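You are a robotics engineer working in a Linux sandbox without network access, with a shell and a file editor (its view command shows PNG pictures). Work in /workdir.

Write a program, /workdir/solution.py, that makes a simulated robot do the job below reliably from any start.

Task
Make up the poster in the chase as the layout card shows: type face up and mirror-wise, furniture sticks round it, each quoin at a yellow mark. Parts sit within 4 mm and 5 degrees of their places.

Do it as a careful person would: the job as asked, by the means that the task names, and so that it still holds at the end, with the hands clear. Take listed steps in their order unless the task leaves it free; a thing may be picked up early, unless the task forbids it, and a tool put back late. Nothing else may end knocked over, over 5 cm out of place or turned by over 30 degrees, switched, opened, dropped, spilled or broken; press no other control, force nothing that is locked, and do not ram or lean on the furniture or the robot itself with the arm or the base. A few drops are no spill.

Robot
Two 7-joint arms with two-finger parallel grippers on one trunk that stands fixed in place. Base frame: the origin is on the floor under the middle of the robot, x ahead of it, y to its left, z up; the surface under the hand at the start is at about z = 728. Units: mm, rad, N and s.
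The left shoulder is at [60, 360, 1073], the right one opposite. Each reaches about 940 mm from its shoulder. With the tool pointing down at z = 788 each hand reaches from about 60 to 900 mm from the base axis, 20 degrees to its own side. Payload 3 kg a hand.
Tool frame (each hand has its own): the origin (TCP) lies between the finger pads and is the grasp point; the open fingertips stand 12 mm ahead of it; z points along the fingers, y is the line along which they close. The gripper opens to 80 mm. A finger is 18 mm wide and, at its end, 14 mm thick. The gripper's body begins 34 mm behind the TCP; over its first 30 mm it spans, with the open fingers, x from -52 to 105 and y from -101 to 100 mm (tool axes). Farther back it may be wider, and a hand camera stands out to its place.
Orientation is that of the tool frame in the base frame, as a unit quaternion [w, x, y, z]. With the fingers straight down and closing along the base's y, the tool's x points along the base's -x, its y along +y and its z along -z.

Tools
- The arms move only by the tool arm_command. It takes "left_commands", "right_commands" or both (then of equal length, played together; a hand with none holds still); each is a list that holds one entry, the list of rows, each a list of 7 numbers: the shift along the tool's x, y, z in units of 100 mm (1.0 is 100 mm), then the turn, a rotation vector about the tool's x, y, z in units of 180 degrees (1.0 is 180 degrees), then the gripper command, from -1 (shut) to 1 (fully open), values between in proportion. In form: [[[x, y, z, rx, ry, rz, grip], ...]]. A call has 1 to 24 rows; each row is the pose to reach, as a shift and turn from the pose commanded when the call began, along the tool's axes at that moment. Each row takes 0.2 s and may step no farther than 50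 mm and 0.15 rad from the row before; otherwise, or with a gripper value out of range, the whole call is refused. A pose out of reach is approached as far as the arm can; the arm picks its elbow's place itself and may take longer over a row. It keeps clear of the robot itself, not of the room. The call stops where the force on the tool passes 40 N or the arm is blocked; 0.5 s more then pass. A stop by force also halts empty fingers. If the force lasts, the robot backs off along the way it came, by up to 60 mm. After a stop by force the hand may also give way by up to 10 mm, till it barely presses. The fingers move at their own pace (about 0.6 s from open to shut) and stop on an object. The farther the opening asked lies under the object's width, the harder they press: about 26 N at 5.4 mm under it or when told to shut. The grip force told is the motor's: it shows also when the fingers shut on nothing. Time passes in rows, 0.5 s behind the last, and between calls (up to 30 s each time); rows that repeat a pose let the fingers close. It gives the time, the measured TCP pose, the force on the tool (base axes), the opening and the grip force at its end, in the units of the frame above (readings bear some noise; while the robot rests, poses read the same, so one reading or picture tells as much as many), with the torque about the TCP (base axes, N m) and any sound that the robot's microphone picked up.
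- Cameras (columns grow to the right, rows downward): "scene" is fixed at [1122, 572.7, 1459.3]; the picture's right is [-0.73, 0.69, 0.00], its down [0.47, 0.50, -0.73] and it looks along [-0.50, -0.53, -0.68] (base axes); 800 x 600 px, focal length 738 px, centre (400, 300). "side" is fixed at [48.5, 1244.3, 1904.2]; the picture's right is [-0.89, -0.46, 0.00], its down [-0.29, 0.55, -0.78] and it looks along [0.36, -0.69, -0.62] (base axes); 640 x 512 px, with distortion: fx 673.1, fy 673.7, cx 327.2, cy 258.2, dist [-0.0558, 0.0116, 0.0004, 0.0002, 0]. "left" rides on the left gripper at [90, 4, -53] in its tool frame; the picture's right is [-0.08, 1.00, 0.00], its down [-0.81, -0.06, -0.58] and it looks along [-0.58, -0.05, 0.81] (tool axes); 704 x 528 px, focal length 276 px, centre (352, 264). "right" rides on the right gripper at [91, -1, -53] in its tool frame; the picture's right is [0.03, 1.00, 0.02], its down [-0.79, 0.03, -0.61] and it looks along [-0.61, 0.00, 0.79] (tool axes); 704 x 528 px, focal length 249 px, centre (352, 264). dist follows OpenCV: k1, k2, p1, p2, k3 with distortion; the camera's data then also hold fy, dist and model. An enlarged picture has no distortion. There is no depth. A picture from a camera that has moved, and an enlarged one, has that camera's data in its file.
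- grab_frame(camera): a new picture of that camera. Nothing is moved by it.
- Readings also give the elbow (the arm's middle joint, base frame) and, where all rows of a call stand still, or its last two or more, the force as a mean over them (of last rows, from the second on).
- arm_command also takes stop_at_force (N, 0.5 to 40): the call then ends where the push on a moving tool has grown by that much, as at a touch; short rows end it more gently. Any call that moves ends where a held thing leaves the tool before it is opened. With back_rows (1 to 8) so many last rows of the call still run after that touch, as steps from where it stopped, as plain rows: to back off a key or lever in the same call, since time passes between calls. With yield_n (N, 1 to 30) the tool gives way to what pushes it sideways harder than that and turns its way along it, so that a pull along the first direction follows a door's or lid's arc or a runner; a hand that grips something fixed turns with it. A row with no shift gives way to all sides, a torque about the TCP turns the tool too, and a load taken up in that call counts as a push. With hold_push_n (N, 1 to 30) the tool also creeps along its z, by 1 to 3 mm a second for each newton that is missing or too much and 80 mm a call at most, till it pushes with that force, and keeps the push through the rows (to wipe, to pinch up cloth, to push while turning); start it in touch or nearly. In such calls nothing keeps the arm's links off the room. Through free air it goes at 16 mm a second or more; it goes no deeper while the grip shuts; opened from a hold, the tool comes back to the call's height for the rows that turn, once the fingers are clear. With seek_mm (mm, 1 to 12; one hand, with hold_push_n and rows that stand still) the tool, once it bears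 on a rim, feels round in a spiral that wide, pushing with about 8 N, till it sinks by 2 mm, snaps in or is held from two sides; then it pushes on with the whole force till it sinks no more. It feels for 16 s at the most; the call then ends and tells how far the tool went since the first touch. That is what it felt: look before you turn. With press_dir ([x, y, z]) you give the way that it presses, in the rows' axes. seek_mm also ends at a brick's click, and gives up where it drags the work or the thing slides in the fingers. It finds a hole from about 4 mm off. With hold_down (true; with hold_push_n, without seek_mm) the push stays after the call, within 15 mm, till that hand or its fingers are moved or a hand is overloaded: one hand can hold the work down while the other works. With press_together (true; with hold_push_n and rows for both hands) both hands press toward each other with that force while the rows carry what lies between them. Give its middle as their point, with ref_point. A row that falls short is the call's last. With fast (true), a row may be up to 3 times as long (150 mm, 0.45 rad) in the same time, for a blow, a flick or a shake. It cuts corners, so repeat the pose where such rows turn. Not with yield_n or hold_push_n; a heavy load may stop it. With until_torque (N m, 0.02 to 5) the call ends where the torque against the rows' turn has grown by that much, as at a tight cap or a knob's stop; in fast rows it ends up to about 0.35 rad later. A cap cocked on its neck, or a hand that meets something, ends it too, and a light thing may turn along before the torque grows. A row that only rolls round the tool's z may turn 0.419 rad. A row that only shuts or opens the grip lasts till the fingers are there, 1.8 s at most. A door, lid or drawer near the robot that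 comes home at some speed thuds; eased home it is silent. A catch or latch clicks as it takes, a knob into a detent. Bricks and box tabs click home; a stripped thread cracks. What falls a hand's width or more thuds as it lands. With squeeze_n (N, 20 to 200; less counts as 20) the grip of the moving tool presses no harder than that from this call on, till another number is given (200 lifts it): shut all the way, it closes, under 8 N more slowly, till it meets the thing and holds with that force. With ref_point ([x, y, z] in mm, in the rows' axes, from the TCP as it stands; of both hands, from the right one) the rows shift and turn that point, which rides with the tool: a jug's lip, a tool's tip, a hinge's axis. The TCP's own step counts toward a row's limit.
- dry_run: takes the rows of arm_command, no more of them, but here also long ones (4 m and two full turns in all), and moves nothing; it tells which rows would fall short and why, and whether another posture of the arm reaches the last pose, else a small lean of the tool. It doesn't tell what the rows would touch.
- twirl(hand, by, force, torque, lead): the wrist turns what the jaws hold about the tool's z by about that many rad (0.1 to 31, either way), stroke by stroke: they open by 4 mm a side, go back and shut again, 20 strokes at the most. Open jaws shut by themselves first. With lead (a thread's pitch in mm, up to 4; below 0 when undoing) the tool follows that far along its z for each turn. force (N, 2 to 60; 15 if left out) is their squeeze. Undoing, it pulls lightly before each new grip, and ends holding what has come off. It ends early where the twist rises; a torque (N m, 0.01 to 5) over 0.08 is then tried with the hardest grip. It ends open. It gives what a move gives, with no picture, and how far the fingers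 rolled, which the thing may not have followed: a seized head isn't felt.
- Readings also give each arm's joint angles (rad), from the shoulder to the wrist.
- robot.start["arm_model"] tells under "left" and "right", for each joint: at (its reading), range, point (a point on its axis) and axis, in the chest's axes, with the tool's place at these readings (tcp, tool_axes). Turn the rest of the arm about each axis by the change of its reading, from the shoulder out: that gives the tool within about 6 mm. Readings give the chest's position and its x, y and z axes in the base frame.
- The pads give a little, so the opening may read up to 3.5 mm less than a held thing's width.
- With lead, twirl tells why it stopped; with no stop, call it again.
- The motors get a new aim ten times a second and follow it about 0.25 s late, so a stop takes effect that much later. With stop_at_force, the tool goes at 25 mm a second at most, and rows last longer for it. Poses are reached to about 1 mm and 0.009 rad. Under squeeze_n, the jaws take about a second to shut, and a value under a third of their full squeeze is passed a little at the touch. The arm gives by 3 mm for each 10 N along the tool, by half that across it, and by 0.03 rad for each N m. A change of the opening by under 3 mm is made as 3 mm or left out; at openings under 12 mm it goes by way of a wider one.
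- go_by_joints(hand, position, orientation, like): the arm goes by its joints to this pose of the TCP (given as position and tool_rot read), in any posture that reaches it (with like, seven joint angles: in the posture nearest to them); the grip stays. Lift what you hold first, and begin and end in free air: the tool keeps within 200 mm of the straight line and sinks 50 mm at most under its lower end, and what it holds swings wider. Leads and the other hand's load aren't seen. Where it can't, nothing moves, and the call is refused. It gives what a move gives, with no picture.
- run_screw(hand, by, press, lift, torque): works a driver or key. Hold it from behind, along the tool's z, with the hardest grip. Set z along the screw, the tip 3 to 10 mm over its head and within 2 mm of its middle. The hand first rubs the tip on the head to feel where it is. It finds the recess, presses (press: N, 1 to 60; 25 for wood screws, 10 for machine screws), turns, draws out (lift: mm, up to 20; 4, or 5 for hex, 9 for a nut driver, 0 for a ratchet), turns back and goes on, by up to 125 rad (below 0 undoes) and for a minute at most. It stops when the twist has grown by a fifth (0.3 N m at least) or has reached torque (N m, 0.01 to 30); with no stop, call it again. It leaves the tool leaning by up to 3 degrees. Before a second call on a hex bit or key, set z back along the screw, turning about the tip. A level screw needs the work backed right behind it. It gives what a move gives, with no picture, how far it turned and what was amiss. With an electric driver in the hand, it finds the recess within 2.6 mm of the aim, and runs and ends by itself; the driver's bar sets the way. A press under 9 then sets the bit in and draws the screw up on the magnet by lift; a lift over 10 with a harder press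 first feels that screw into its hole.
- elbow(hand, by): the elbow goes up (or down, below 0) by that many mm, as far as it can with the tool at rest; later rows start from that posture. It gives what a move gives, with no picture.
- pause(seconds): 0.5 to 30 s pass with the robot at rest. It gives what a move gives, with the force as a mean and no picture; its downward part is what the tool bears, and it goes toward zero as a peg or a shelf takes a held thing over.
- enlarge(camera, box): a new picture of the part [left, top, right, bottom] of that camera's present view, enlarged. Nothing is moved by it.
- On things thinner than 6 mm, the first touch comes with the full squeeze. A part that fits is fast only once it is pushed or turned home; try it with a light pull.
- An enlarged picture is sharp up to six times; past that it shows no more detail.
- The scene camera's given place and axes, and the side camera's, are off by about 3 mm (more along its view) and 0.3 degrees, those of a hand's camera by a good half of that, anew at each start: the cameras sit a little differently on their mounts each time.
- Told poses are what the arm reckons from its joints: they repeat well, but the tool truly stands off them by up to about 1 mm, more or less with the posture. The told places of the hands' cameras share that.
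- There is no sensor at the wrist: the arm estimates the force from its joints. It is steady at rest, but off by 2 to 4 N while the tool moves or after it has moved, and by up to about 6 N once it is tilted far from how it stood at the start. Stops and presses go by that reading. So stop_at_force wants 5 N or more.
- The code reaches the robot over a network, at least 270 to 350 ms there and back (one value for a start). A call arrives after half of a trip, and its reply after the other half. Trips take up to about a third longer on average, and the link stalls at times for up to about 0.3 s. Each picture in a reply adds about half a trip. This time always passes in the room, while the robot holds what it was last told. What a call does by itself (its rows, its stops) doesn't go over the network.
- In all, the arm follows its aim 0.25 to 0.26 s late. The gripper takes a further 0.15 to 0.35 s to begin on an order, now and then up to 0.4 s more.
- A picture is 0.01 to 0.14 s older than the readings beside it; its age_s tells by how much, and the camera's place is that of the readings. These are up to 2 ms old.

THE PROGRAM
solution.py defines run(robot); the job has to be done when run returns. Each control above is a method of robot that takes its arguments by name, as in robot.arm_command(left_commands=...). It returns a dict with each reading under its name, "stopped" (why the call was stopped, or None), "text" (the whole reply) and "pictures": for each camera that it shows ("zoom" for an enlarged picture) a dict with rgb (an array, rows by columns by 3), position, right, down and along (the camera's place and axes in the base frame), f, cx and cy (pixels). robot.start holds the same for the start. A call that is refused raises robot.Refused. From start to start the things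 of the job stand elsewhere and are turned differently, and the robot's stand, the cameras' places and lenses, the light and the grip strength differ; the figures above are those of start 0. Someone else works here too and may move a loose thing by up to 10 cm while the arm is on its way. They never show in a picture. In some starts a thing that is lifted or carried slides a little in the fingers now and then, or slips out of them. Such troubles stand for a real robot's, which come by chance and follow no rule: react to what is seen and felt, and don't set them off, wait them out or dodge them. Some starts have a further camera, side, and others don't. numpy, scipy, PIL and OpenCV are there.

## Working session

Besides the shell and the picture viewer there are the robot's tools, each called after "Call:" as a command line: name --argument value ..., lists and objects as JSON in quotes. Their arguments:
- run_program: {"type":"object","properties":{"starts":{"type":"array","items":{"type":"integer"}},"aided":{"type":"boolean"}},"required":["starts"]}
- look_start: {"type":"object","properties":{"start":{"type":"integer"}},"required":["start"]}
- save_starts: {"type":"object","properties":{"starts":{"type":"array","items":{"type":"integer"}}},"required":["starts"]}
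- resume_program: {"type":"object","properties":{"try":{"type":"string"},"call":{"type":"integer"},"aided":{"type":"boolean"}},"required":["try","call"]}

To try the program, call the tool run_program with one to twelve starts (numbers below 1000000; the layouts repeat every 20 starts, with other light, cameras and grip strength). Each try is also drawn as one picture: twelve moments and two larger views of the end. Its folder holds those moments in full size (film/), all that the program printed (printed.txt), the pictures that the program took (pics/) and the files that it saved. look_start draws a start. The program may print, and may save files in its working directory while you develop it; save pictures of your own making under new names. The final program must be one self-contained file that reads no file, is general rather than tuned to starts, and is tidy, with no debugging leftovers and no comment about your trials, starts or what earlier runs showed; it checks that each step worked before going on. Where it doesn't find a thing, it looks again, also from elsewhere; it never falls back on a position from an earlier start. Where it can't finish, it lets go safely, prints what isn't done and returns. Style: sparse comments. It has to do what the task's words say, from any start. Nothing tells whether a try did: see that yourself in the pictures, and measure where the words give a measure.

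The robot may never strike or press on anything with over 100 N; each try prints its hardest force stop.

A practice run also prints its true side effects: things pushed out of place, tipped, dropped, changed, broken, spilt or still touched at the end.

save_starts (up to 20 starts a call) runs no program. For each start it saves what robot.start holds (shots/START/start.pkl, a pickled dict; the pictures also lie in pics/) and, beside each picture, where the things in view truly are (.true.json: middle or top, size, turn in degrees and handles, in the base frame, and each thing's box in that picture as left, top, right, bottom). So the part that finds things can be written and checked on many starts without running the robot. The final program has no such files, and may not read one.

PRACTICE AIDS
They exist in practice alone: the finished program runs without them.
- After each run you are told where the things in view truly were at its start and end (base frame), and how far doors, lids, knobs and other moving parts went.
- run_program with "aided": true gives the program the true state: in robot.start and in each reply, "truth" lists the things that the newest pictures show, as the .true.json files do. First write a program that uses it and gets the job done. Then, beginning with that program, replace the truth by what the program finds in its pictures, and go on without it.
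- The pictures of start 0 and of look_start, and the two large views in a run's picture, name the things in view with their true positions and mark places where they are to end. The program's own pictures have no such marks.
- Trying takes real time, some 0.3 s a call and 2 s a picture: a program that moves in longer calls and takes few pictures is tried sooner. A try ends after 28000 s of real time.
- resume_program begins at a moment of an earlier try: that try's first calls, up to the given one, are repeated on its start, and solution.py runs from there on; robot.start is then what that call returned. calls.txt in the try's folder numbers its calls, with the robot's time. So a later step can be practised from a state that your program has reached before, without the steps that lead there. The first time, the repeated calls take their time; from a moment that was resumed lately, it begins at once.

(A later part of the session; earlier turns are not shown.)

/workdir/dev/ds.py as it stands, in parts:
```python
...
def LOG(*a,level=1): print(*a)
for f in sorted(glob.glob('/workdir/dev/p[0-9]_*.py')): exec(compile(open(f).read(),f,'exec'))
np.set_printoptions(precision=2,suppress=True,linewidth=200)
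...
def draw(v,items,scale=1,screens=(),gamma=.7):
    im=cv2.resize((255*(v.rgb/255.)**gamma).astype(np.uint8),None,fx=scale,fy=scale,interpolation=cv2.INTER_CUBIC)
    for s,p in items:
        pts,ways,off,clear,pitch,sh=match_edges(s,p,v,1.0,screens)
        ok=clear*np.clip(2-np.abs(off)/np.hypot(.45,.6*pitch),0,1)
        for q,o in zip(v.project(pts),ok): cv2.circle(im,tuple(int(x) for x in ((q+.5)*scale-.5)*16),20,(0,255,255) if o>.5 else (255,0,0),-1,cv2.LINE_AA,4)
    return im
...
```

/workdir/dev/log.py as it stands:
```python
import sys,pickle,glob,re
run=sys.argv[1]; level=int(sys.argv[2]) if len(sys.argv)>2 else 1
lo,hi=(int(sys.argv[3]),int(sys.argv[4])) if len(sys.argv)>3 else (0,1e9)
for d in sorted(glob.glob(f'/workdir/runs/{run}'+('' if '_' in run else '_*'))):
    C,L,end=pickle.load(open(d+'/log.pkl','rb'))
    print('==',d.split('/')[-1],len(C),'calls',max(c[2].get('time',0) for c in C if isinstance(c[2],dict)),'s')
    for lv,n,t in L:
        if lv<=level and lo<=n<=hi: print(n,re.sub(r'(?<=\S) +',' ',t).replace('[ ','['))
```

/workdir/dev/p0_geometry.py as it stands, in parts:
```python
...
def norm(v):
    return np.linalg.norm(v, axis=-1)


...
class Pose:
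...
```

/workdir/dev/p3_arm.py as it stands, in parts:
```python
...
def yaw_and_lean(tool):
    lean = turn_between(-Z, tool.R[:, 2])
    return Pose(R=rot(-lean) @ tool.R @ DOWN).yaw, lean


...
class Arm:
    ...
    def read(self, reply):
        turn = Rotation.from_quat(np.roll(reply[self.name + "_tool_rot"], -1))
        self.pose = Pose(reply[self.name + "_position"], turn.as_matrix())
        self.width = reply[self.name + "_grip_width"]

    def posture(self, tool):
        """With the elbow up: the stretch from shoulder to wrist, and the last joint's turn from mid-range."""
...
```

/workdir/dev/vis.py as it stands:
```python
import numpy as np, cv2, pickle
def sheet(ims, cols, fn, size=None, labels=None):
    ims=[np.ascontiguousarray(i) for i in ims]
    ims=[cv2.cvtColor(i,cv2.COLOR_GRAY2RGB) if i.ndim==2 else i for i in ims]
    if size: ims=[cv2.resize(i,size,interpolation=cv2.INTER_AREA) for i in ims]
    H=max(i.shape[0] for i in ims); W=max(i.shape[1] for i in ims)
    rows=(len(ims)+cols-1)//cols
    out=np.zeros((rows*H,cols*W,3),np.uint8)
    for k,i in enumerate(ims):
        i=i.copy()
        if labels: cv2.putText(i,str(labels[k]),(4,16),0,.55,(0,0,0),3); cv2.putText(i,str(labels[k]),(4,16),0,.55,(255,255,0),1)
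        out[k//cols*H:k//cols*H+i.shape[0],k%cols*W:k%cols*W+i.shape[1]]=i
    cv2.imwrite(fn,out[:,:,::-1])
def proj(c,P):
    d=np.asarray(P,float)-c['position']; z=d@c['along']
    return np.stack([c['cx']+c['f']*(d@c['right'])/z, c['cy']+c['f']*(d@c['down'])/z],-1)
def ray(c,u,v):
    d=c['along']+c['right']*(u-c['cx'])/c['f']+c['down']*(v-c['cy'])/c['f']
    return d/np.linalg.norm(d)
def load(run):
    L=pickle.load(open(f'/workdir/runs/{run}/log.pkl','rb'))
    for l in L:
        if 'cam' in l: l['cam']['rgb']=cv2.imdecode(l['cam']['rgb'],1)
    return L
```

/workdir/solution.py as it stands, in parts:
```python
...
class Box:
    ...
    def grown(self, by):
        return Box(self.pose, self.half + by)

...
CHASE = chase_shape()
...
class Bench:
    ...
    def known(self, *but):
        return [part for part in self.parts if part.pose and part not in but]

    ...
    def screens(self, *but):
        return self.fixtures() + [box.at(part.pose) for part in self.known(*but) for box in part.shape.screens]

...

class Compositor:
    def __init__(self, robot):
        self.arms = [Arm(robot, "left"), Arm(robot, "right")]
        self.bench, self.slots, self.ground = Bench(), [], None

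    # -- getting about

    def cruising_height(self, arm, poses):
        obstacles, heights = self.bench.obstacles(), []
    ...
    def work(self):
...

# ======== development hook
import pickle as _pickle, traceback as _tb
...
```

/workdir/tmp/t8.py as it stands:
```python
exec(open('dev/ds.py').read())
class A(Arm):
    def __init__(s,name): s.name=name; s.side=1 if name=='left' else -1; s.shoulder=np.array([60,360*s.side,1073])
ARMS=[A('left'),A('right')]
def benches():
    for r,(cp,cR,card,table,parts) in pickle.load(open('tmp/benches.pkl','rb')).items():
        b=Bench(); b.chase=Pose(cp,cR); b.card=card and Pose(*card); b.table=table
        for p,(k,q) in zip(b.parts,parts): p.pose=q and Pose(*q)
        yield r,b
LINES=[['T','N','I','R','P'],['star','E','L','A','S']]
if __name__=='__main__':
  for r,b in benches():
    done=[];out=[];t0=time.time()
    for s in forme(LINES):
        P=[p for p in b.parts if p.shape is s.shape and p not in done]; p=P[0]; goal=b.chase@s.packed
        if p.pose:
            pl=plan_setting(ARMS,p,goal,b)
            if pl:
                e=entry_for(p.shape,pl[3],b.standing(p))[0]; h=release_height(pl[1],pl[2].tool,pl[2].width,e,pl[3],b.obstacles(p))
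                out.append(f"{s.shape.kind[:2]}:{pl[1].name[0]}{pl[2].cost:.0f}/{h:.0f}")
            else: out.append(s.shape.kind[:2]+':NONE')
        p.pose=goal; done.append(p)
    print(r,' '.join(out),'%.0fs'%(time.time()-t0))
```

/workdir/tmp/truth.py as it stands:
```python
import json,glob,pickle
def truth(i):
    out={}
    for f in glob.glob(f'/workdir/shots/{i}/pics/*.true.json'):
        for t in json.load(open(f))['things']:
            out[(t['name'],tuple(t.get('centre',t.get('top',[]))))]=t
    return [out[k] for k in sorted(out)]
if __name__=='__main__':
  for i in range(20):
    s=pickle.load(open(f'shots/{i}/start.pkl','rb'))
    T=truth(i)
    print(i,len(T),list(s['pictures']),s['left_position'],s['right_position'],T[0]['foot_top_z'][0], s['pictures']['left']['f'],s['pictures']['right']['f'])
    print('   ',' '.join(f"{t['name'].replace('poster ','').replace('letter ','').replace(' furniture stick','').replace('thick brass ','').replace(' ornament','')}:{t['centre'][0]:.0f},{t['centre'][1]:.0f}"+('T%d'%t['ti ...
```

```bash
cd /workdir && python3 dev/log.py 007_start2 2 | cut -c1-130 | grep -v "card [A-Zs]\|found" | head -130; python3 dev/log.py 007_start0 1 | cut -c1-160 | head -30;  python3 dev/log.py 007_start1 1 | cut -c1-160 | head -24
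```

```text
== 007_start2 354 calls 717.0 s
19 chase 0.7797506850649919 [505.12 41.48 738.84]
21 card 0.9226595017213082 [791.28 87.39 732.76]
30    play right stopped in row 15 (right hand): the force on the tool changed by as much as was asked; the commanded pose now lie
31 calibrated right 744.10 5.14 [507.12 43.46 743.93] [1.59 2.41 -4.04] [-0.98 0.14 0.75] 0.89 3
33    play left None [-1.51 -0.31 -1.87] [-0. 0. -0.]
40    play left stopped in row 18 (left hand): the force on the tool changed by as much as was asked; the commanded pose now lies 
41 calibrated left 744.10 0.10 [505.89 42.87 744.03] [0.49 0.98 2.47] [-0.87 1.67 2.82] 0.86 3
41 missing []
41 left stick right cost 15.3 [0. 0. 11.2] [469. -255. 746.]
48    gripped -0.8999999999999986 [0.11 -0.44 -0.33]
51    hold 0.94 1 [-0.15 0.03 0.13] [0.01 -0.31 0.07]
51    chase [1.03 -0.33 0.26] 0.83
51    entry [1.75 0. 0. ] gap 1.5 height 9.9
59    chase [0.26 0.21 -0.26] 0.84
59    set left stick [1.25 0.27 0.07] 0.004
59 head stick right cost 16.0 [0. 0. 11.2] [554. -272. 747.]
65    gripped -0.8999999999999986 [-0.16 0.21 0.66]
68    hold 0.93 1 [-0.08 0.47 0.32] [0.1 -0.95 0.03]
68    chase [-0.8 0.49 -0.45] 0.85
68    entry [3.25 -2. 0. ] gap 2.0 height 9.8
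77    chase [0.32 0.21 -0.25] 0.86
77    set head stick [1.38 -0.21 0.22] 0.005
77 sort T right cost 10.7 [0. 0. 16.35] [725. -85. 749.]
83    gripped -1.3000000000000007 [-0.12 0.27 -0.21]
86    hold 0.92 1 [-0.31 0.2 -0.38] [0.25 0.75 -0.57]
86    chase [0.48 -0.44 0.21] 0.90
86    entry [3.25 -2.25 0. ] gap 2.0 height 1.7
95    chase [0.02 -0.39 -0.12] 0.93
95    set sort T [0.18 -1.25 0.13] 0.006
95 sort N left cost 8.5 [0. 0. 16.35] [429. 52. 750.]
96    play right None [-2.3 0.4 -1. ] [0. -0. -0.]
102    gripped -1.3999999999999986 [0.56 -0.6 0.38]
105    hold 0.94 1 [-0.09 -0.06 -0.42] [0.48 -0.32 -0.27]
105    chase [-1.54 0.13 0.7 ] 0.84
105    entry [2.5 -2. -0. ] gap 2.1 height 1.5
114    chase [0.18 -0.19 0.47] 0.91
114    set sort N [0.65 -0.1 -0.28] 0.006
114 sort I left cost 8.0 [0. 0. 16.35] [422. 156. 750.]
120    gripped -1.3999999999999986 [0.45 -0.78 0.21]
123    hold 0.93 1 [0.35 -0.18 -0.09] [0.39 -0.99 -0.48]
123    chase [-0.1 0.6 -0.22] 0.85
123    entry [2.75 -2.25 -0. ] gap 2.0 height 1.3
132    chase [0.01 -0.4 -0.2 ] 0.84
132    set sort I [1.06 -0.2 -0.17] 0.009
132 sort R left cost 16.7 [2.42 0. 16.11] [652. 221. 750.]
139    gripped -1.3999999999999986 [0.35 0.17 0.57]
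143    hold 0.93 1 [-0.07 0.29 -0.1 ] [0.05 -0.16 0.51]
143    chase [-0.03 0.49 -0.17] 0.84
143    entry [3.25 -2. -0. ] gap 2.0 height 3.4
152    chase [-0.26 -0.47 0.1 ] 0.87
152    set sort R [1.11 -0.4 -0.25] 0.013
152 sort P left cost 8.6 [0. 0. 16.35] [545. 319. 750.]
158    gripped -1.3999999999999986 [-0.19 0.07 -0.16]
161    hold 0.93 1 [0.42 0.15 0.05] [0.11 -0.43 0.32]
161    chase [0.19 0.52 -0.13] 0.80
161    entry [3.5 -2. -0. ] gap 2.1 height 1.2
170    chase [0.11 -0.14 0.09] 0.87
170    set sort P [1.2 -0.26 -0.16] 0.001
170 rule right cost 16.8 [0. 0. 16.35] [644. -274. 750.]
177    gripped -0.7000000000000002 [0.47 -0.01 0.03]
181    hold 0.86 2 [-0.45 0.22 0.53] [0.46 -0.61 -0.01]
181    chase [1.19 0. -0.21] 0.88
181    entry [2. -2.75 -0. ] gap 2.1 height 8.1
190    chase [-0.18 0.04 -0.09] 0.87
190    set rule [0.69 -0.35 0.26] 0.002
190 sort star left cost 10.2 [0. 0. 16.35] [627. 109. 751.]
197    gripped -1.1999999999999993 [-0.49 0.29 0.31]
201    hold 0.91 1 [-0.46 0.14 -0.22] [0.29 2.06 -0.28]
201    chase [-1.15 -0.98 0.65] 0.88
201    entry [2.25 -2.5 -0. ] gap 2.1 height 2.3
210    chase [-0.28 0.16 -0.21] 0.90
210    set sort star [0.15 -0.66 0.25] 0.008
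210 sort E left cost 16.6 [0. 0. 16.35] [545. 106. 750.]
216    gripped -1.3000000000000007 [0.11 -0.4 0.69]
219    hold 0.92 1 [0.25 0.09 0.22] [0.03 0.03 -0.02]
219    chase [-0.33 0.3 -0.2 ] 0.87
219    entry [2.5 -2.5 -0. ] gap 2.1 height 8.6
228    chase [0.03 0.16 -0.03] 0.85
228    set sort E [1. -0.7 0.12] 0.006
228 sort L left cost 25.9 [-2.42 0. 16.11] [734. -11. 750.]
234    gripped -1.1000000000000014 [0.53 -0.17 -0.28]
237    hold 0.92 1 [0.49 0.3 -0.68] [0.5 -1.01 0.05]
237    chase [0.94 -0.19 0.51] 0.85
237    entry [3.25 -2.25 -0. ] gap 2.1 height 11.4
246    chase [0.13 0.43 -0.7 ] 0.89
246    set sort L [0.34 -0.2 0.42] 0.016
246 sort A left cost 16.2 [0. 0. 16.35] [503. 170. 750.]
252    gripped -1.3000000000000007 [-0.04 0.33 -0.18]
256    hold 0.93 1 [-0.59 0.14 -0.7 ] [0.2 0.9 -0.57]
256    chase [-0.79 -0.46 0.47] 0.85
256    entry [2.75 -2.25 -0. ] gap 2.1 height 9.8
265    chase [0.36 0.11 -0.06] 0.87
265    set sort A [0.88 -0.66 0.07] 0.005
265 sort S left cost 16.8 [0. 0. 16.35] [642. 283. 750.]
271    gripped -1.3000000000000007 [0.44 -0.19 -0.55]
274    hold 0.91 1 [-0.51 -0.07 -1.16] [-0. 0.4 -0.29]
274    chase [-0.01 0.38 0.21] 0.90
274    entry [3. -2. -0.] gap 2.0 height 9.9
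283    chase [0.05 -0.2 -0.2 ] 0.84
283    set sort S [1.17 -0.85 0.07] 0.007
283 foot stick right cost 23.9 [0. 0. 11.2] [554. -414. 746.]
284    play left None [2.97 -0.32 -0.05] [0. -0. -0.01]
291    gripped -1.0999999999999996 [0.44 -0.23 -0.34]
294    hold 0.91 1 [-0.05 -0.01 -0.5 ] [-0.05 -0.4 0.08]
294    chase [1.42 0.28 0.14] 0.91
294    entry [0.75 -3.25 0. ] gap 2.1 height 18.5
302    chase [0.3 0.05 -0.58] 0.93
302    set foot stick [0.51 -0.84 -0.22] 0.002
302 right stick right cost 24.4 [55. 0. 11.2] [752. -237. 746.]
308    gripped -1.0999999999999996 [-0.4 -0.25 -0.01]
311    hold 0.90 1 [0.55 0.56 -0.29] [0.27 -0.81 0.26]
311    chase [-0.02 0.05 0.48] 0.85
311    entry [3.5 -0. -0. ] gap 1.5 height 10.5
319    chase [-0.18 0.37 -0.21] 0.89
319    set right stick [1.26 -0.92 -0.45] 0.007
319 foot quoin right cost 14.6 [0. 0. 11.35] [419. -315. 746.]
325    gripped -0.7999999999999972 [0.05 -0.26 0.07]
328    hold 0.94 1 [0.96 0.06 -1.15] [-0.25 -0.64 0.36]
328    chase [0.47 0.73 -0.03] 0.71
328    entry [0. -0.5 0. ] gap 0.5 height 11.0
335    chase [0.01 -0.65 0.25] 0.84
335    set foot quoin [-0.79 -1.39 -0.57] 0.006
335 right quoin right cost 15.5 [0. 0. 11.35] [436. -56. 746.]
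341    gripped -0.7999999999999972 [-0.16 -0.29 0.41]
344    hold 0.91 1 [0.56 0.12 -0.29] [0.34 -1.11 -0.34]
344    chase [-0.7 0.49 -0.54] 0.91
344    entry [0.75 0. 0. ] gap 0.6 height 10.0
351    chase [0.11 0.02 -0.08] 0.89
351    set right quoin [0.71 0.03 0.88] 0.005
== 007_start0 388 calls 813.9 s
30    play right stopped in row 17 (right hand): the force on the tool changed by as much as was asked; the commanded pose now lies on the row's line, as far al
31 calibrated right 734.40 2.48 [585.73 130. 734.26] [1.15 1.34 -1. ] [1.39 3.76 -1.52] 0.87 3
40    play left stopped in row 18 (left hand): the force on the tool changed by as much as was asked; the commanded pose now lies on the row's line, as far alon
41 calibrated left 734.50 0.14 [585.65 130.33 734.39] [-0.87 1.51 -1.89] [-1.44 3.46 -0.78] 0.87 3
41 missing []
219    play left None [0.57 0.53 -1.92] [0.01 0. 0.01]
286    play left None [2.1 1.55 -0.45] [-0.01 -0. -0. ]
348    play left None [3.84 34.11 0.26] [-0. -0. 0.23]
348 SETBACK right quoin the arm fell short
367 SETBACK right quoin no plan
385 SETBACK right quoin no plan
386 open ['right quoin']
== 007_start1 595 calls 1249.9 s
30    play right stopped in row 19 (right hand): the force on the tool changed by as much as was asked; the commanded pose now lies on the row's line, as far al
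31 calibrated right 729.10 -2.85 [506.78 96.75 729.02] [0.37 0.13 2.34] [1.39 -1.86 -0.8 ] 0.82 3
32    play right None [-3. 0.5 -1.1] [0. -0.01 -0. ]
40    play left stopped in row 18 (left hand): the force on the tool changed by as much as was asked; the commanded pose now lies on the row's line, as far alon
41 calibrated left 730.00 1.07 [508.41 96.18 729.95] [2.07 0.36 1.48] [-2.17 1.04 0.08] 0.86 3
41 missing []
183    hold 0.81 20 [1.38 0.02 0.34] [-0.2 2.83 0.22]
257    play left stopped in row 15 (left hand): the held thing left the tool; the commanded pose is now the measured one [0.06 -0.92 0.33] [0. 0.01 0. ]
257 SETBACK sort A stopped in row 15 (left hand): the held thing left the tool; the commanded pose is now the measured one
277 SETBACK sort A no plan
295 SETBACK sort A no plan
307    play left None [-0.23 -0.36 5.88] [-0. 0. 0.]
308    play left stopped in row 3 (left hand): the force on the tool changed by as much as was asked; the commanded pose now lies on the row's line, as far alon
308    caught 0 [-0.13 -0.66 32.96]
309    play left None [0.6 0.4 5.78] [0. 0. 0.]
310    play left stopped in row 4 (left hand): the force on the tool changed by as much as was asked; the commanded pose now lies on the row's line, as far alon
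310    caught 0.7 [0.5 0.1 32.96]
311    play left None [-0.76 -0.53 5.48] [0. 0. -0.]
312    play left stopped in row 4 (left hand): the force on the tool changed by as much as was asked; the commanded pose now lies on the row's line, as far alon
312    caught -0.7 [-0.56 -0.53 32.66]
313    play left None [0.23 0.77 5.48] [0. -0. 0.]
314    play left stopped in row 4 (left hand): the force on the tool changed by as much as was asked; the commanded pose now lies on the row's line, as far alon
314    caught 1.4 [-0.17 0.77 32.56]
```

View /workdir/runs/007_start2/film.png

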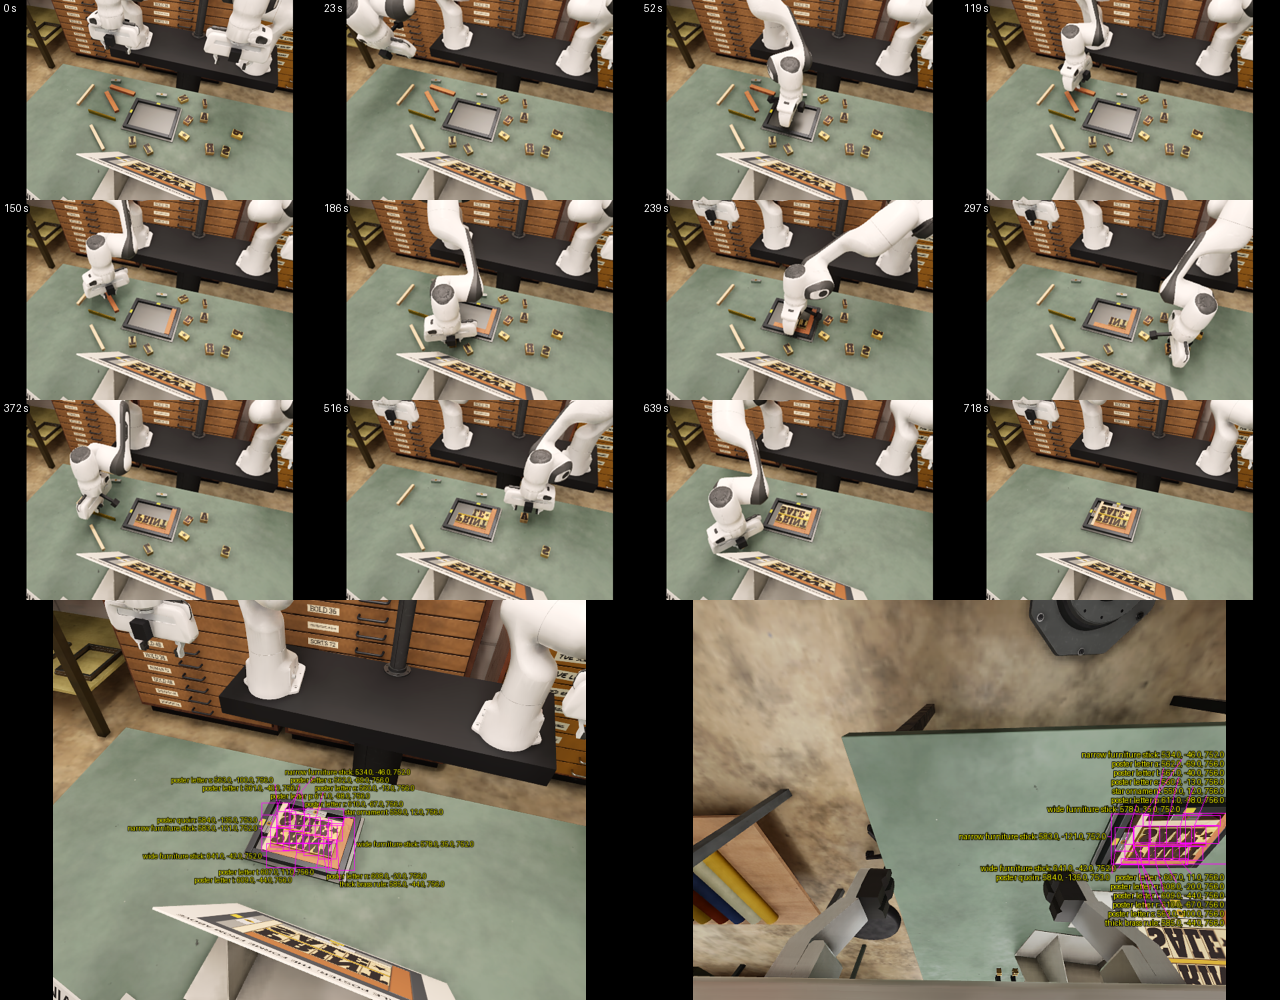

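```bash
cd /workdir && cat > tmp/v.py <<'E'
exec(open('tmp/t8.py').read().split("if __name__")[0])
C,L,end=pickle.load(open('runs/007_start0/log.pkl','rb'))
print(C[30][2]['stopped'])
def P(r,h): return Pose(r[h+'_position'],Rotation.from_quat(np.roll(r[h+'_tool_rot'],-1)).as_matrix())
for n in range(340,350):
    name,kw,r=C[n]
    if 'left_commands' in kw: print(n,len(kw['left_commands'][0]),r['left_position'],'%.2f'%yaw_and_lean(P(r,'left'))[0],np.array(ARMS[0].posture(P(r,'left'))),r['left_joint angles'],r['left_elbow'])
print(C[348][2]['text'][:700])
E=[]
for run in (0,1,2):
  C,L,end=pickle.load(open(f'runs/007_start{run}/log.pkl','rb'))
  for name,kw,r in C:
    for a in ARMS:
        if a.name+'_commands' in kw: d,roll=a.posture(P(r,a.name)); E.append([a.side*roll,r[a.name+'_joint angles'][6]+.785,d])
E=np.array(E)
for lo in np.arange(-3,3,.5):
    m=(E[:,0]>lo)&(E[:,0]<lo+.5)
    if m.any(): print(lo,m.sum(),np.percentile(E[m,1]-E[m,0],[0,50,100]),E[m,1].max())
ims=[cv2.imread(f)[:,:,::-1] for f in ['runs/007_start2/pics/%03d_zoom.png'%n for n in (335,344,351,294)]+['runs/007_start1/pics/%03d_zoom.png'%n for n in (183,306)]]
sheet(ims,3,'tmp/a.png',size=(600,450))
E
python3 tmp/v.py
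```

```text
stopped in row 17 (right hand): the force on the tool changed by as much as was asked; the commanded pose now lies on the row's line, as far along as the tool got
341 14 [713.1, 400.7, 790.1] 1.40 [571.58   2.13] [2.241, -1.117, -2.136, 1.7, -1.117, 1.011, 1.93] [303.1, 554.1, 1171.9]
343 3 [712.8, 400.9, 790.1] 1.40 [571.3    2.13] [2.241, -1.117, -2.136, 1.7, -1.117, 1.011, 1.93] [302.9, 555.0, 1172.0]
344 3 [712.7, 400.5, 767.1] 1.38 [574.98   2.11] [2.26, -1.154, -2.166, 1.681, -1.145, 0.986, 1.922] [307.9, 553.9, 1159.1]
345 11 [712.8, 400.5, 748.2] 1.39 [577.88   2.11] [2.274, -1.183, -2.19, 1.667, -1.166, 0.96, 1.932] [312.0, 554.0, 1147.8]
346 3 [712.8, 400.6, 748.3] 1.39 [577.36   2.11] [2.272, -1.183, -2.19, 1.667, -1.168, 0.96, 1.932] [312.0, 554.0, 1147.8]
347 3 [712.5, 400.3, 768.5] 1.39 [573.56   2.11] [2.255, -1.152, -2.164, 1.688, -1.145, 0.983, 1.927] [306.7, 555.0, 1159.9]
348 24 [672.8, -12.7, 786.2] -1.28 [633.5    0.05] [2.857, -1.723, -1.592, 1.372, -1.719, 1.518, -0.185] [383.1, 368.0, 1023.9]
349 3 [672.9, -12.7, 787.0] -1.29 [633.49   0.04] [2.857, -1.719, -1.592, 1.372, -1.716, 1.517, -0.194] [383.1, 368.0, 1023.9]
time: 742.6
left_position: [672.8, -12.7, 786.2]
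left_tool_rot: [0.002, 0.596, 0.803, 0.0]
left_ft_force: [1.6, -0.2, 0.3]
left_torque: [-0.08, 0.1, -0.03]
left_grip_width: 51.4
left_grasp_force: 25.6
left_joint angles: [2.857, -1.723, -1.592, 1.372, -1.719, 1.518, -0.185]
left_elbow: [383.1, 368.0, 1023.9]
left hand out of reach, approached as far as the arm can: row 23 (row 23: joint 1, 2 at its end (1 is at the shoulder); short by 15.0 mm and 0.087 rad)
right_position: [379.6, -469.7, 1019.3]
right_tool_rot: [-0.001, 0.0, 1.0, -0.001]
right_ft_force: [1.0, -0.9, 0.2]
right_torque: [0.13, 0.15, 0.06]
right_grip_width: 79.6
right_grasp_force: 0.1
right_joint angles: [-1.058, -0.782, 0.723, 
-3.0 16 [0.66 0.78 0.94] -1.6059999999999999
-2.5 27 [0.07 0.66 0.89] -1.444
-2.0 194 [-0.34  0.61  0.75] -0.9309999999999999
-1.5 20 [0.25 0.59 0.94] -0.09299999999999997
-1.0 24 [-0.1   0.06  0.55] 0.007000000000000006
-0.5 261 [-0.58  0.35  0.9 ] 0.649
0.0 129 [-0.46  0.26  0.89] 1.342
0.5 112 [-0.33  0.28  0.78] 1.734
1.0 157 [-0.31  0.19  0.9 ] 1.9860000000000002
1.5 11 [0.03 0.14 0.14] 1.691
2.0 43 [0.11 0.3  0.72] 2.869
2.5 18 [-0.21  0.02  0.29] 2.8760000000000003[ WARN:0@0.428] global loadsave.cpp:275 findDecoder imread_('runs/007_start2/pics/335_zoom.png'): can't open/read file: check file path/integrity
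Traceback (most recent call last):
  File "/workdir/tmp/v.py", line 19, in <module>
    ims=[cv2.imread(f)[:,:,::-1] for f in ['runs/007_start2/pics/%03d_zoom.png'%n for n in (335,344,351,294)]+['runs/007_start1/pics/%03d_zoom.png'%n for n in (183,306)]]
         ~~~~~~~~~~~~~^^^^^^^^^^
TypeError: 'NoneType' object is not subscriptable
```

View /workdir/tmp/a.png

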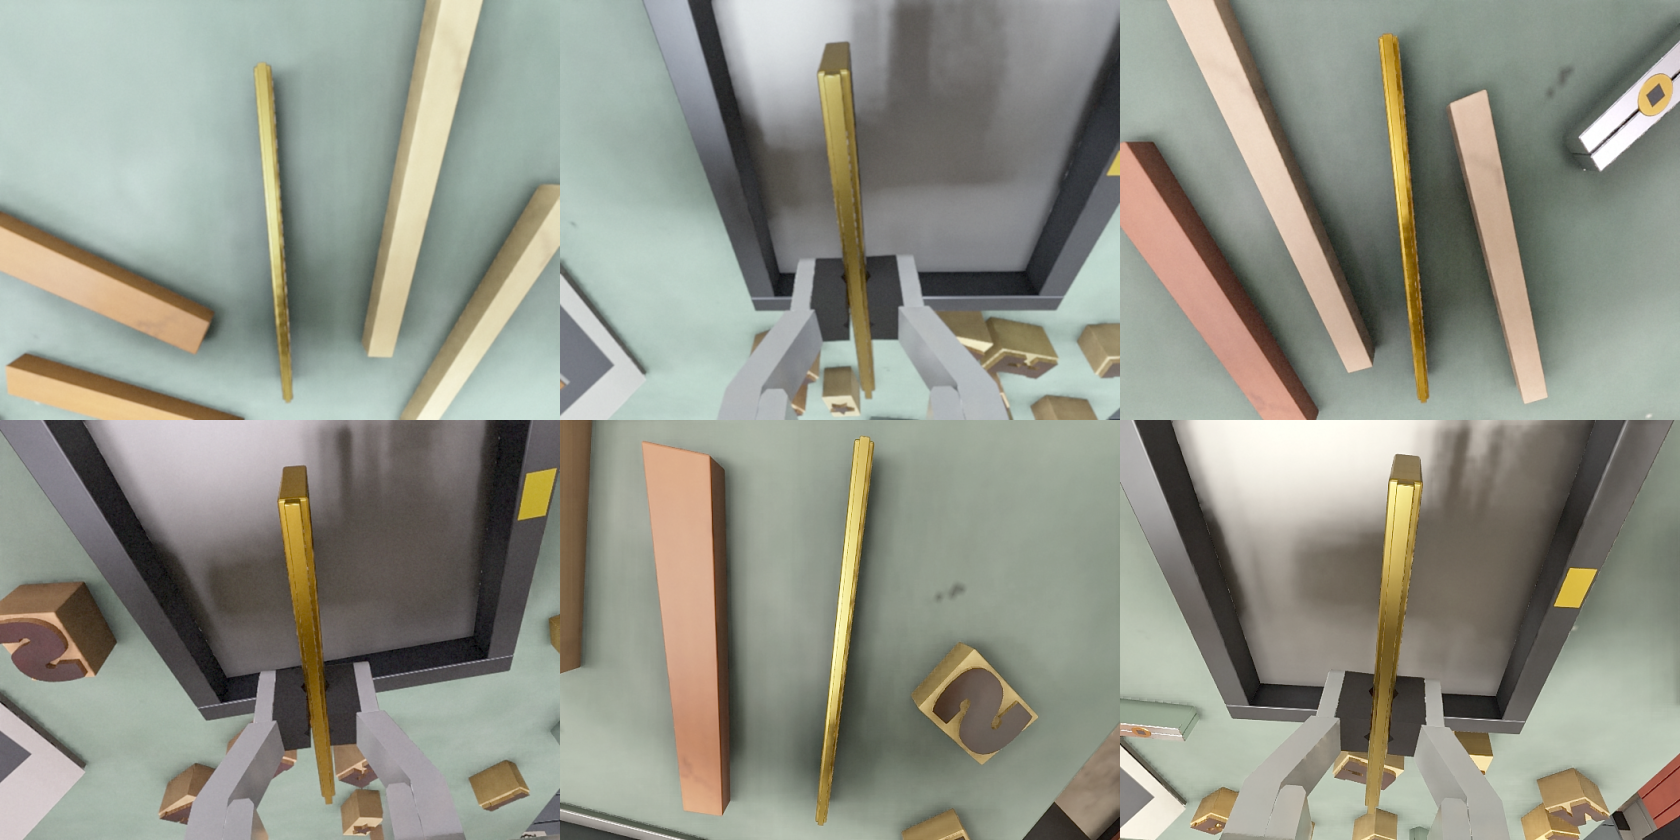

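```bash
cd /workdir && ls runs/007_start2/pics | grep png | tr '\n' ' ' | cut -c1-1200; cat > tmp/v.py <<'E'
exec(open('tmp/t8.py').read().split("if __name")[0])
for run,h in ((0,'left'),(2,'right')):
  C,L,end=pickle.load(open(f'runs/007_start{run}/log.pkl','rb')); last=np.zeros(3); k=0
  for n,(name,kw,r) in enumerate(C):
    if (n==0 or h+'_commands' in kw) and norm(r[h+'_position']-last)>150 and (n<130 or n>300):
        last=np.array(r[h+'_position']); print(n,last.round(),np.array(r[h+'_joint angles']).round(1),np.array(r[h+'_elbow']).round())
E
python3 tmp/v.py | tr -s ' '
```

```text
000_left.png 000_right.png 000_scene.png 000_side.png 005_zoom.png 008_zoom.png 010_zoom.png 013_zoom.png 017_zoom.png 019_zoom.png 022_zoom.png 024_zoom.png 027_zoom.png 028_zoom.png 030_zoom.png 033_zoom.png 035_zoom.png 043_zoom.png 046_zoom.png 048_zoom.png 057_zoom.png 066_zoom.png 076_zoom.png 078_zoom.png 087_zoom.png 098_zoom.png 100_zoom.png 108_zoom.png 118_zoom.png 122_zoom.png 130_zoom.png 140_zoom.png 143_zoom.png 151_zoom.png 161_zoom.png 164_zoom.png 173_zoom.png 183_zoom.png 185_zoom.png 193_zoom.png 203_zoom.png 206_zoom.png 215_zoom.png 225_zoom.png 228_zoom.png 237_zoom.png 247_zoom.png 249_zoom.png 257_zoom.png 266_zoom.png 268_zoom.png 276_zoom.png 285_zoom.png 288_zoom.png 296_zoom.png 306_zoom.png 308_zoom.png 315_zoom.png 325_zoom.png 329_zoom.png 337_zoom.png 345_zoom.png 347_zoom.png 355_zoom.png 363_zoom.png 365_zoom.png 373_zoom.png 380_zoom.png 382_zoom.png 389_zoom.png 397_zoom.png 399_scene.png 
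0 [556. 402. 980.] [-0.1 -0. 0. 2.4 -0. 0.8 -0.1] [ 134. 366. 1391.]
1 [ 380. 470. 1020.] [-0.2 -0.6 -0.1 2.8 -0.1 1. -0.3] [ -53. 346. 1379.]
3 [538. 386. 990.] [-0.1 0.2 0. 2. -0. 1.4 -0. ] [ 191. 367. 1372.]
5 [ 695. 387. 1016.] [-0.1 0.4 0. 1.7 -0. 1.2 -0. ] [ 251. 371. 1338.]
7 [ 695. 116. 1015.] [ 0.2 0.5 0.2 1.5 -0. 1.3 0.4] [ 278. 295. 1307.]
9 [538. 117. 990.] [0.2 0.3 0.2 1.9 0.1 1.4 0.4] [ 222. 307. 1352.]
11 [ 379. 470. 1020.] [-0.2 -0.6 -0.2 2.8 -0.1 1. -0.2] [ -57. 357. 1378.]
33 [674. 37. 836.] [ 0.3 0.8 0.2 1.5 -0.1 0.9 0.6] [ 320. 252. 1239.]
42 [ 382. 470. 1020.] [-0.4 -0.6 0.1 2.8 0. 1. -0.4] [ -39. 314. 1381.]
79 [590. 336. 825.] [-0.1 0.4 0.1 2.3 -0.1 0.5 -2.8] [ 254. 367. 1336.]
87 [688. 100. 788.] [ 0.2 0.8 0.2 1.7 -0.2 0.7 -2.6] [ 331. 279. 1236.]
116 [ 379. 469. 1021.] [ 0.1 -0.7 -0.5 2.8 -0.3 1. -0. ] [ -75. 418. 1365.]
341 [713. 401. 790.] [ 2.2 -1.1 -2.1 1.7 -1.1 1. 1.9] [ 303. 554. 1172.]
348 [673. -13. 786.] [ 2.9 -1.7 -1.6 1.4 -1.7 1.5 -0.2] [ 383. 368. 1024.]
351 [538. 387. 990.] [ 1.8 -1.3 -1.4 1.9 -0.9 1.9 0.7] [ 220. 625. 1176.]
353 [ 695. 387. 1016.] [ 2.1 -1.3 -1.5 1.6 -1.2 1.7 0.6] [ 281. 576. 1178.]
355 [ 694. 116. 1016.] [ 2.6 -1.2 -1.6 1.4 -1.2 1.7 0.9] [ 361. 432. 1178.]
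357 [538. 117. 991.] [ 2.4 -1.3 -1.5 1.8 -0.9 1.8 1.1] [ 343. 497. 1161.]
359 [ 380. 471. 1019.] [ 1. -1.4 -1.1 2.7 -1.1 1.7 0.6] [ -54. 656. 1152.]
369 [538. 387. 991.] [ 1.8 -1.1 -1.5 2. -0.8 1.8 0.7] [ 211. 609. 1220.]
371 [ 695. 386. 1016.] [ 2.1 -1.1 -1.6 1.6 -1.1 1.6 0.5] [ 273. 566. 1210.]
373 [ 695. 117. 1016.] [ 2.6 -1.1 -1.7 1.4 -1. 1.6 0.9] [ 352. 428. 1201.]
375 [538. 117. 991.] [ 2.4 -1.2 -1.6 1.8 -0.8 1.7 1.1] [ 331. 490. 1200.]
377 [ 381. 470. 1019.] [ 1. -1.4 -1.1 2.7 -1.1 1.7 0.6] [ -54. 656. 1151.]
0 [ 485. -230. 1014.] [ 0.2 -0.2 0.1 2.5 0. 0.9 0.3] [ 63. -348. 1399.]
2 [ 380. -470. 1020.] [-0.1 -0.6 -0.2 2.8 -0.2 1. -0.2] [ -59. -364. 1377.]
12 [ 539. -385. 992.] [ 0. 0.2 -0.1 2. -0. 1.4 -0. ] [ 191. -362. 1372.]
14 [ 695. -384. 1017.] [ 0. 0.4 -0.1 1.7 0. 1.2 -0.1] [ 251. -361. 1338.]
16 [ 695. -114. 1017.] [0.3 0.5 0.1 1.5 0. 1.3 0.4] [ 276. -286. 1307.]
18 [ 539. -115. 990.] [0.3 0.3 0.1 1.8 0.1 1.4 0.4] [ 220. -300. 1351.]
20 [ 674. 6. 1035.] [ 0.5 0.4 0. 1.8 -0.4 0.7 0.9] [ 224. -258. 1337.]
23 [590. -46. 842.] [ 0.4 0.6 0.2 1.9 -0.1 0.8 0.5] [ 278. -263. 1296.]
32 [ 381. -470. 1020.] [-0.4 -0.6 0.1 2.8 0. 1. -0.4] [ -41. -312. 1380.]
43 [ 470. -254. 800.] [ 0. 0.3 0.2 2.6 -0.2 0.3 -1.1] [ 219. -341. 1357.]
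50 [578. 35. 789.] [ 0.7 0.7 -0.1 1.8 0.1 0.6 0.6] [ 266. -186. 1257.]
60 [ 554. -272. 800.] [ 0.1 0.4 0. 2.4 -0. 0.4 -0.6] [ 254. -331. 1334.]
67 [642. -43. 790.] [ 0.3 0.8 0.2 1.7 -0.2 0.7 -1. ] [ 316. -257. 1248.]
96 [ 378. -470. 1019.] [ 0.1 -0.7 -0.5 2.8 -0.3 1. -0.1] [ -75. -417. 1365.]
301 [534. -48. 836.] [-0. 0.5 0.6 2.1 -0.5 0.6 -0.7] [ 276. -316. 1314.]
303 [ 785. -194. 799.] [ 0. 1. 0.3 1.3 -0.3 0.9 -0.5] [ 368. -334. 1179.]
310 [ 529. -122. 795.] [-0.4 0.6 0.8 2.2 -0.8 0.6 -2.1] [ 301. -392. 1291.]
320 [ 419. -316. 799.] [-1. 0.3 0.9 2.8 -0.9 0.3 -2.6] [ 195. -445. 1358.]
327 [518. -48. 788.] [-0.2 0.7 0.8 2.1 -0.9 0.7 -2. ] [ 321. -358. 1269.]
352 [ 380. -469. 1022.] [-0.6 -0.6 0.3 2.8 0.2 1. -0.5] [ -25. -263. 1373.]
```

```bash
cd /workdir && cat >> dev/ds.py <<'E'
def calls(run):
    d=f'/workdir/runs/{run}'; C,L,end=pickle.load(open(d+'/log.pkl','rb'))
    files=sorted((f for f in glob.glob(d+'/pics/*.png') if '/000_' not in f),key=lambda f:int(os.path.basename(f).split('_')[0]))
    need=[(n,k,p) for n,c in enumerate(C) if n and isinstance(c[2],dict) for k,p in c[2]['pictures'].items()]
    for (n,k,p),f in zip(need[::-1],files[::-1]): p['file']=f
    for k,p in C[0][2]['pictures'].items(): p['file']=d+f'/pics/000_{k}.png'
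    return C,L,end
def pic(C,n):
    p=list(C[n][2]['pictures'].values())[0]; return np.ascontiguousarray(cv2.imread(p['file'])[:,:,::-1])
class Done(BaseException): pass
class Replay:
    class Refused(Exception): pass
    def __init__(s,run,until=1e9):
        s.C,s.L,s.end=calls(run); s.n=0; s.until=until; s.start=s.get(0)
    def get(s,n):
        r=dict(s.C[n][2]); r['pictures']={k:dict(p,rgb=np.ascontiguousarray(cv2.imread(p['file'])[:,:,::-1])) for k,p in r['pictures'].items()}; return r
    def __getattr__(s,name):
        def call(**kw):
            if s.n>=min(s.until,len(s.C)-1): raise Done('end')
            s.n+=1; c=s.C[s.n]
            if c[0]!=name or set(c[1])!=set(kw): raise Done(f'diverged at {s.n}: {name} vs {c[0]}')
            if isinstance(c[2],str): raise s.Refused(c[2])
            return s.get(s.n)
        return call
def replay(run,until=1e9,verbose=0,own=True):
    """runs the try's own solution.py (own) or the present parts; gives job, views by call number, namespace"""
    ns={}
    src=open(f'/workdir/runs/{run}/solution.py').read().split('# ======== development hook')[0] if own else ''.join(open(f).read() for f in sorted(glob.glob('/workdir/dev/p[0-9]_*.py')))
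    exec(compile(src,'sol','exec'),ns); R=Replay(run,until); views={}
    ns['LOG']=lambda *a,level=1: level<=verbose and print(R.n,*a)
    look=ns['Arm'].look
    def keep(self,*a,**k): v=look(self,*a,**k); views[R.n]=v; v.hand=self.name; v.truth=R.C[R.n][2].get('truth'); return v
    ns['Arm'].look=keep
    job=ns['Compositor'](R)
    try: job.work()
    except Done as e:
        if str(e)!='end': print(e)
    except ns['Setback'] as e: print('gave up',e)
    return job,views,ns
def bright(im): return (255*(im/255.)**.7).astype(np.uint8)
E
cat > tmp/v.py <<'E'
exec(open('dev/ds.py').read())
job,V,ns=replay('007_start2')
b=job.bench
sheet([bright(V[n].rgb) for n in (294,328,335)]+[draw(V[351],[(CHASE,b.chase)],1,[p.box for p in b.known()]),draw(V[351],[(p.shape,p.pose) for p in b.known()],1,[x.grown(-.5) for x in b.screens()]),bright(V[59].rgb)],3,'tmp/a.png',size=(640,480))
E
time python3 tmp/v.py
```

```text
real	0m40.767s
user	0m40.397s
sys	0m0.643s
```

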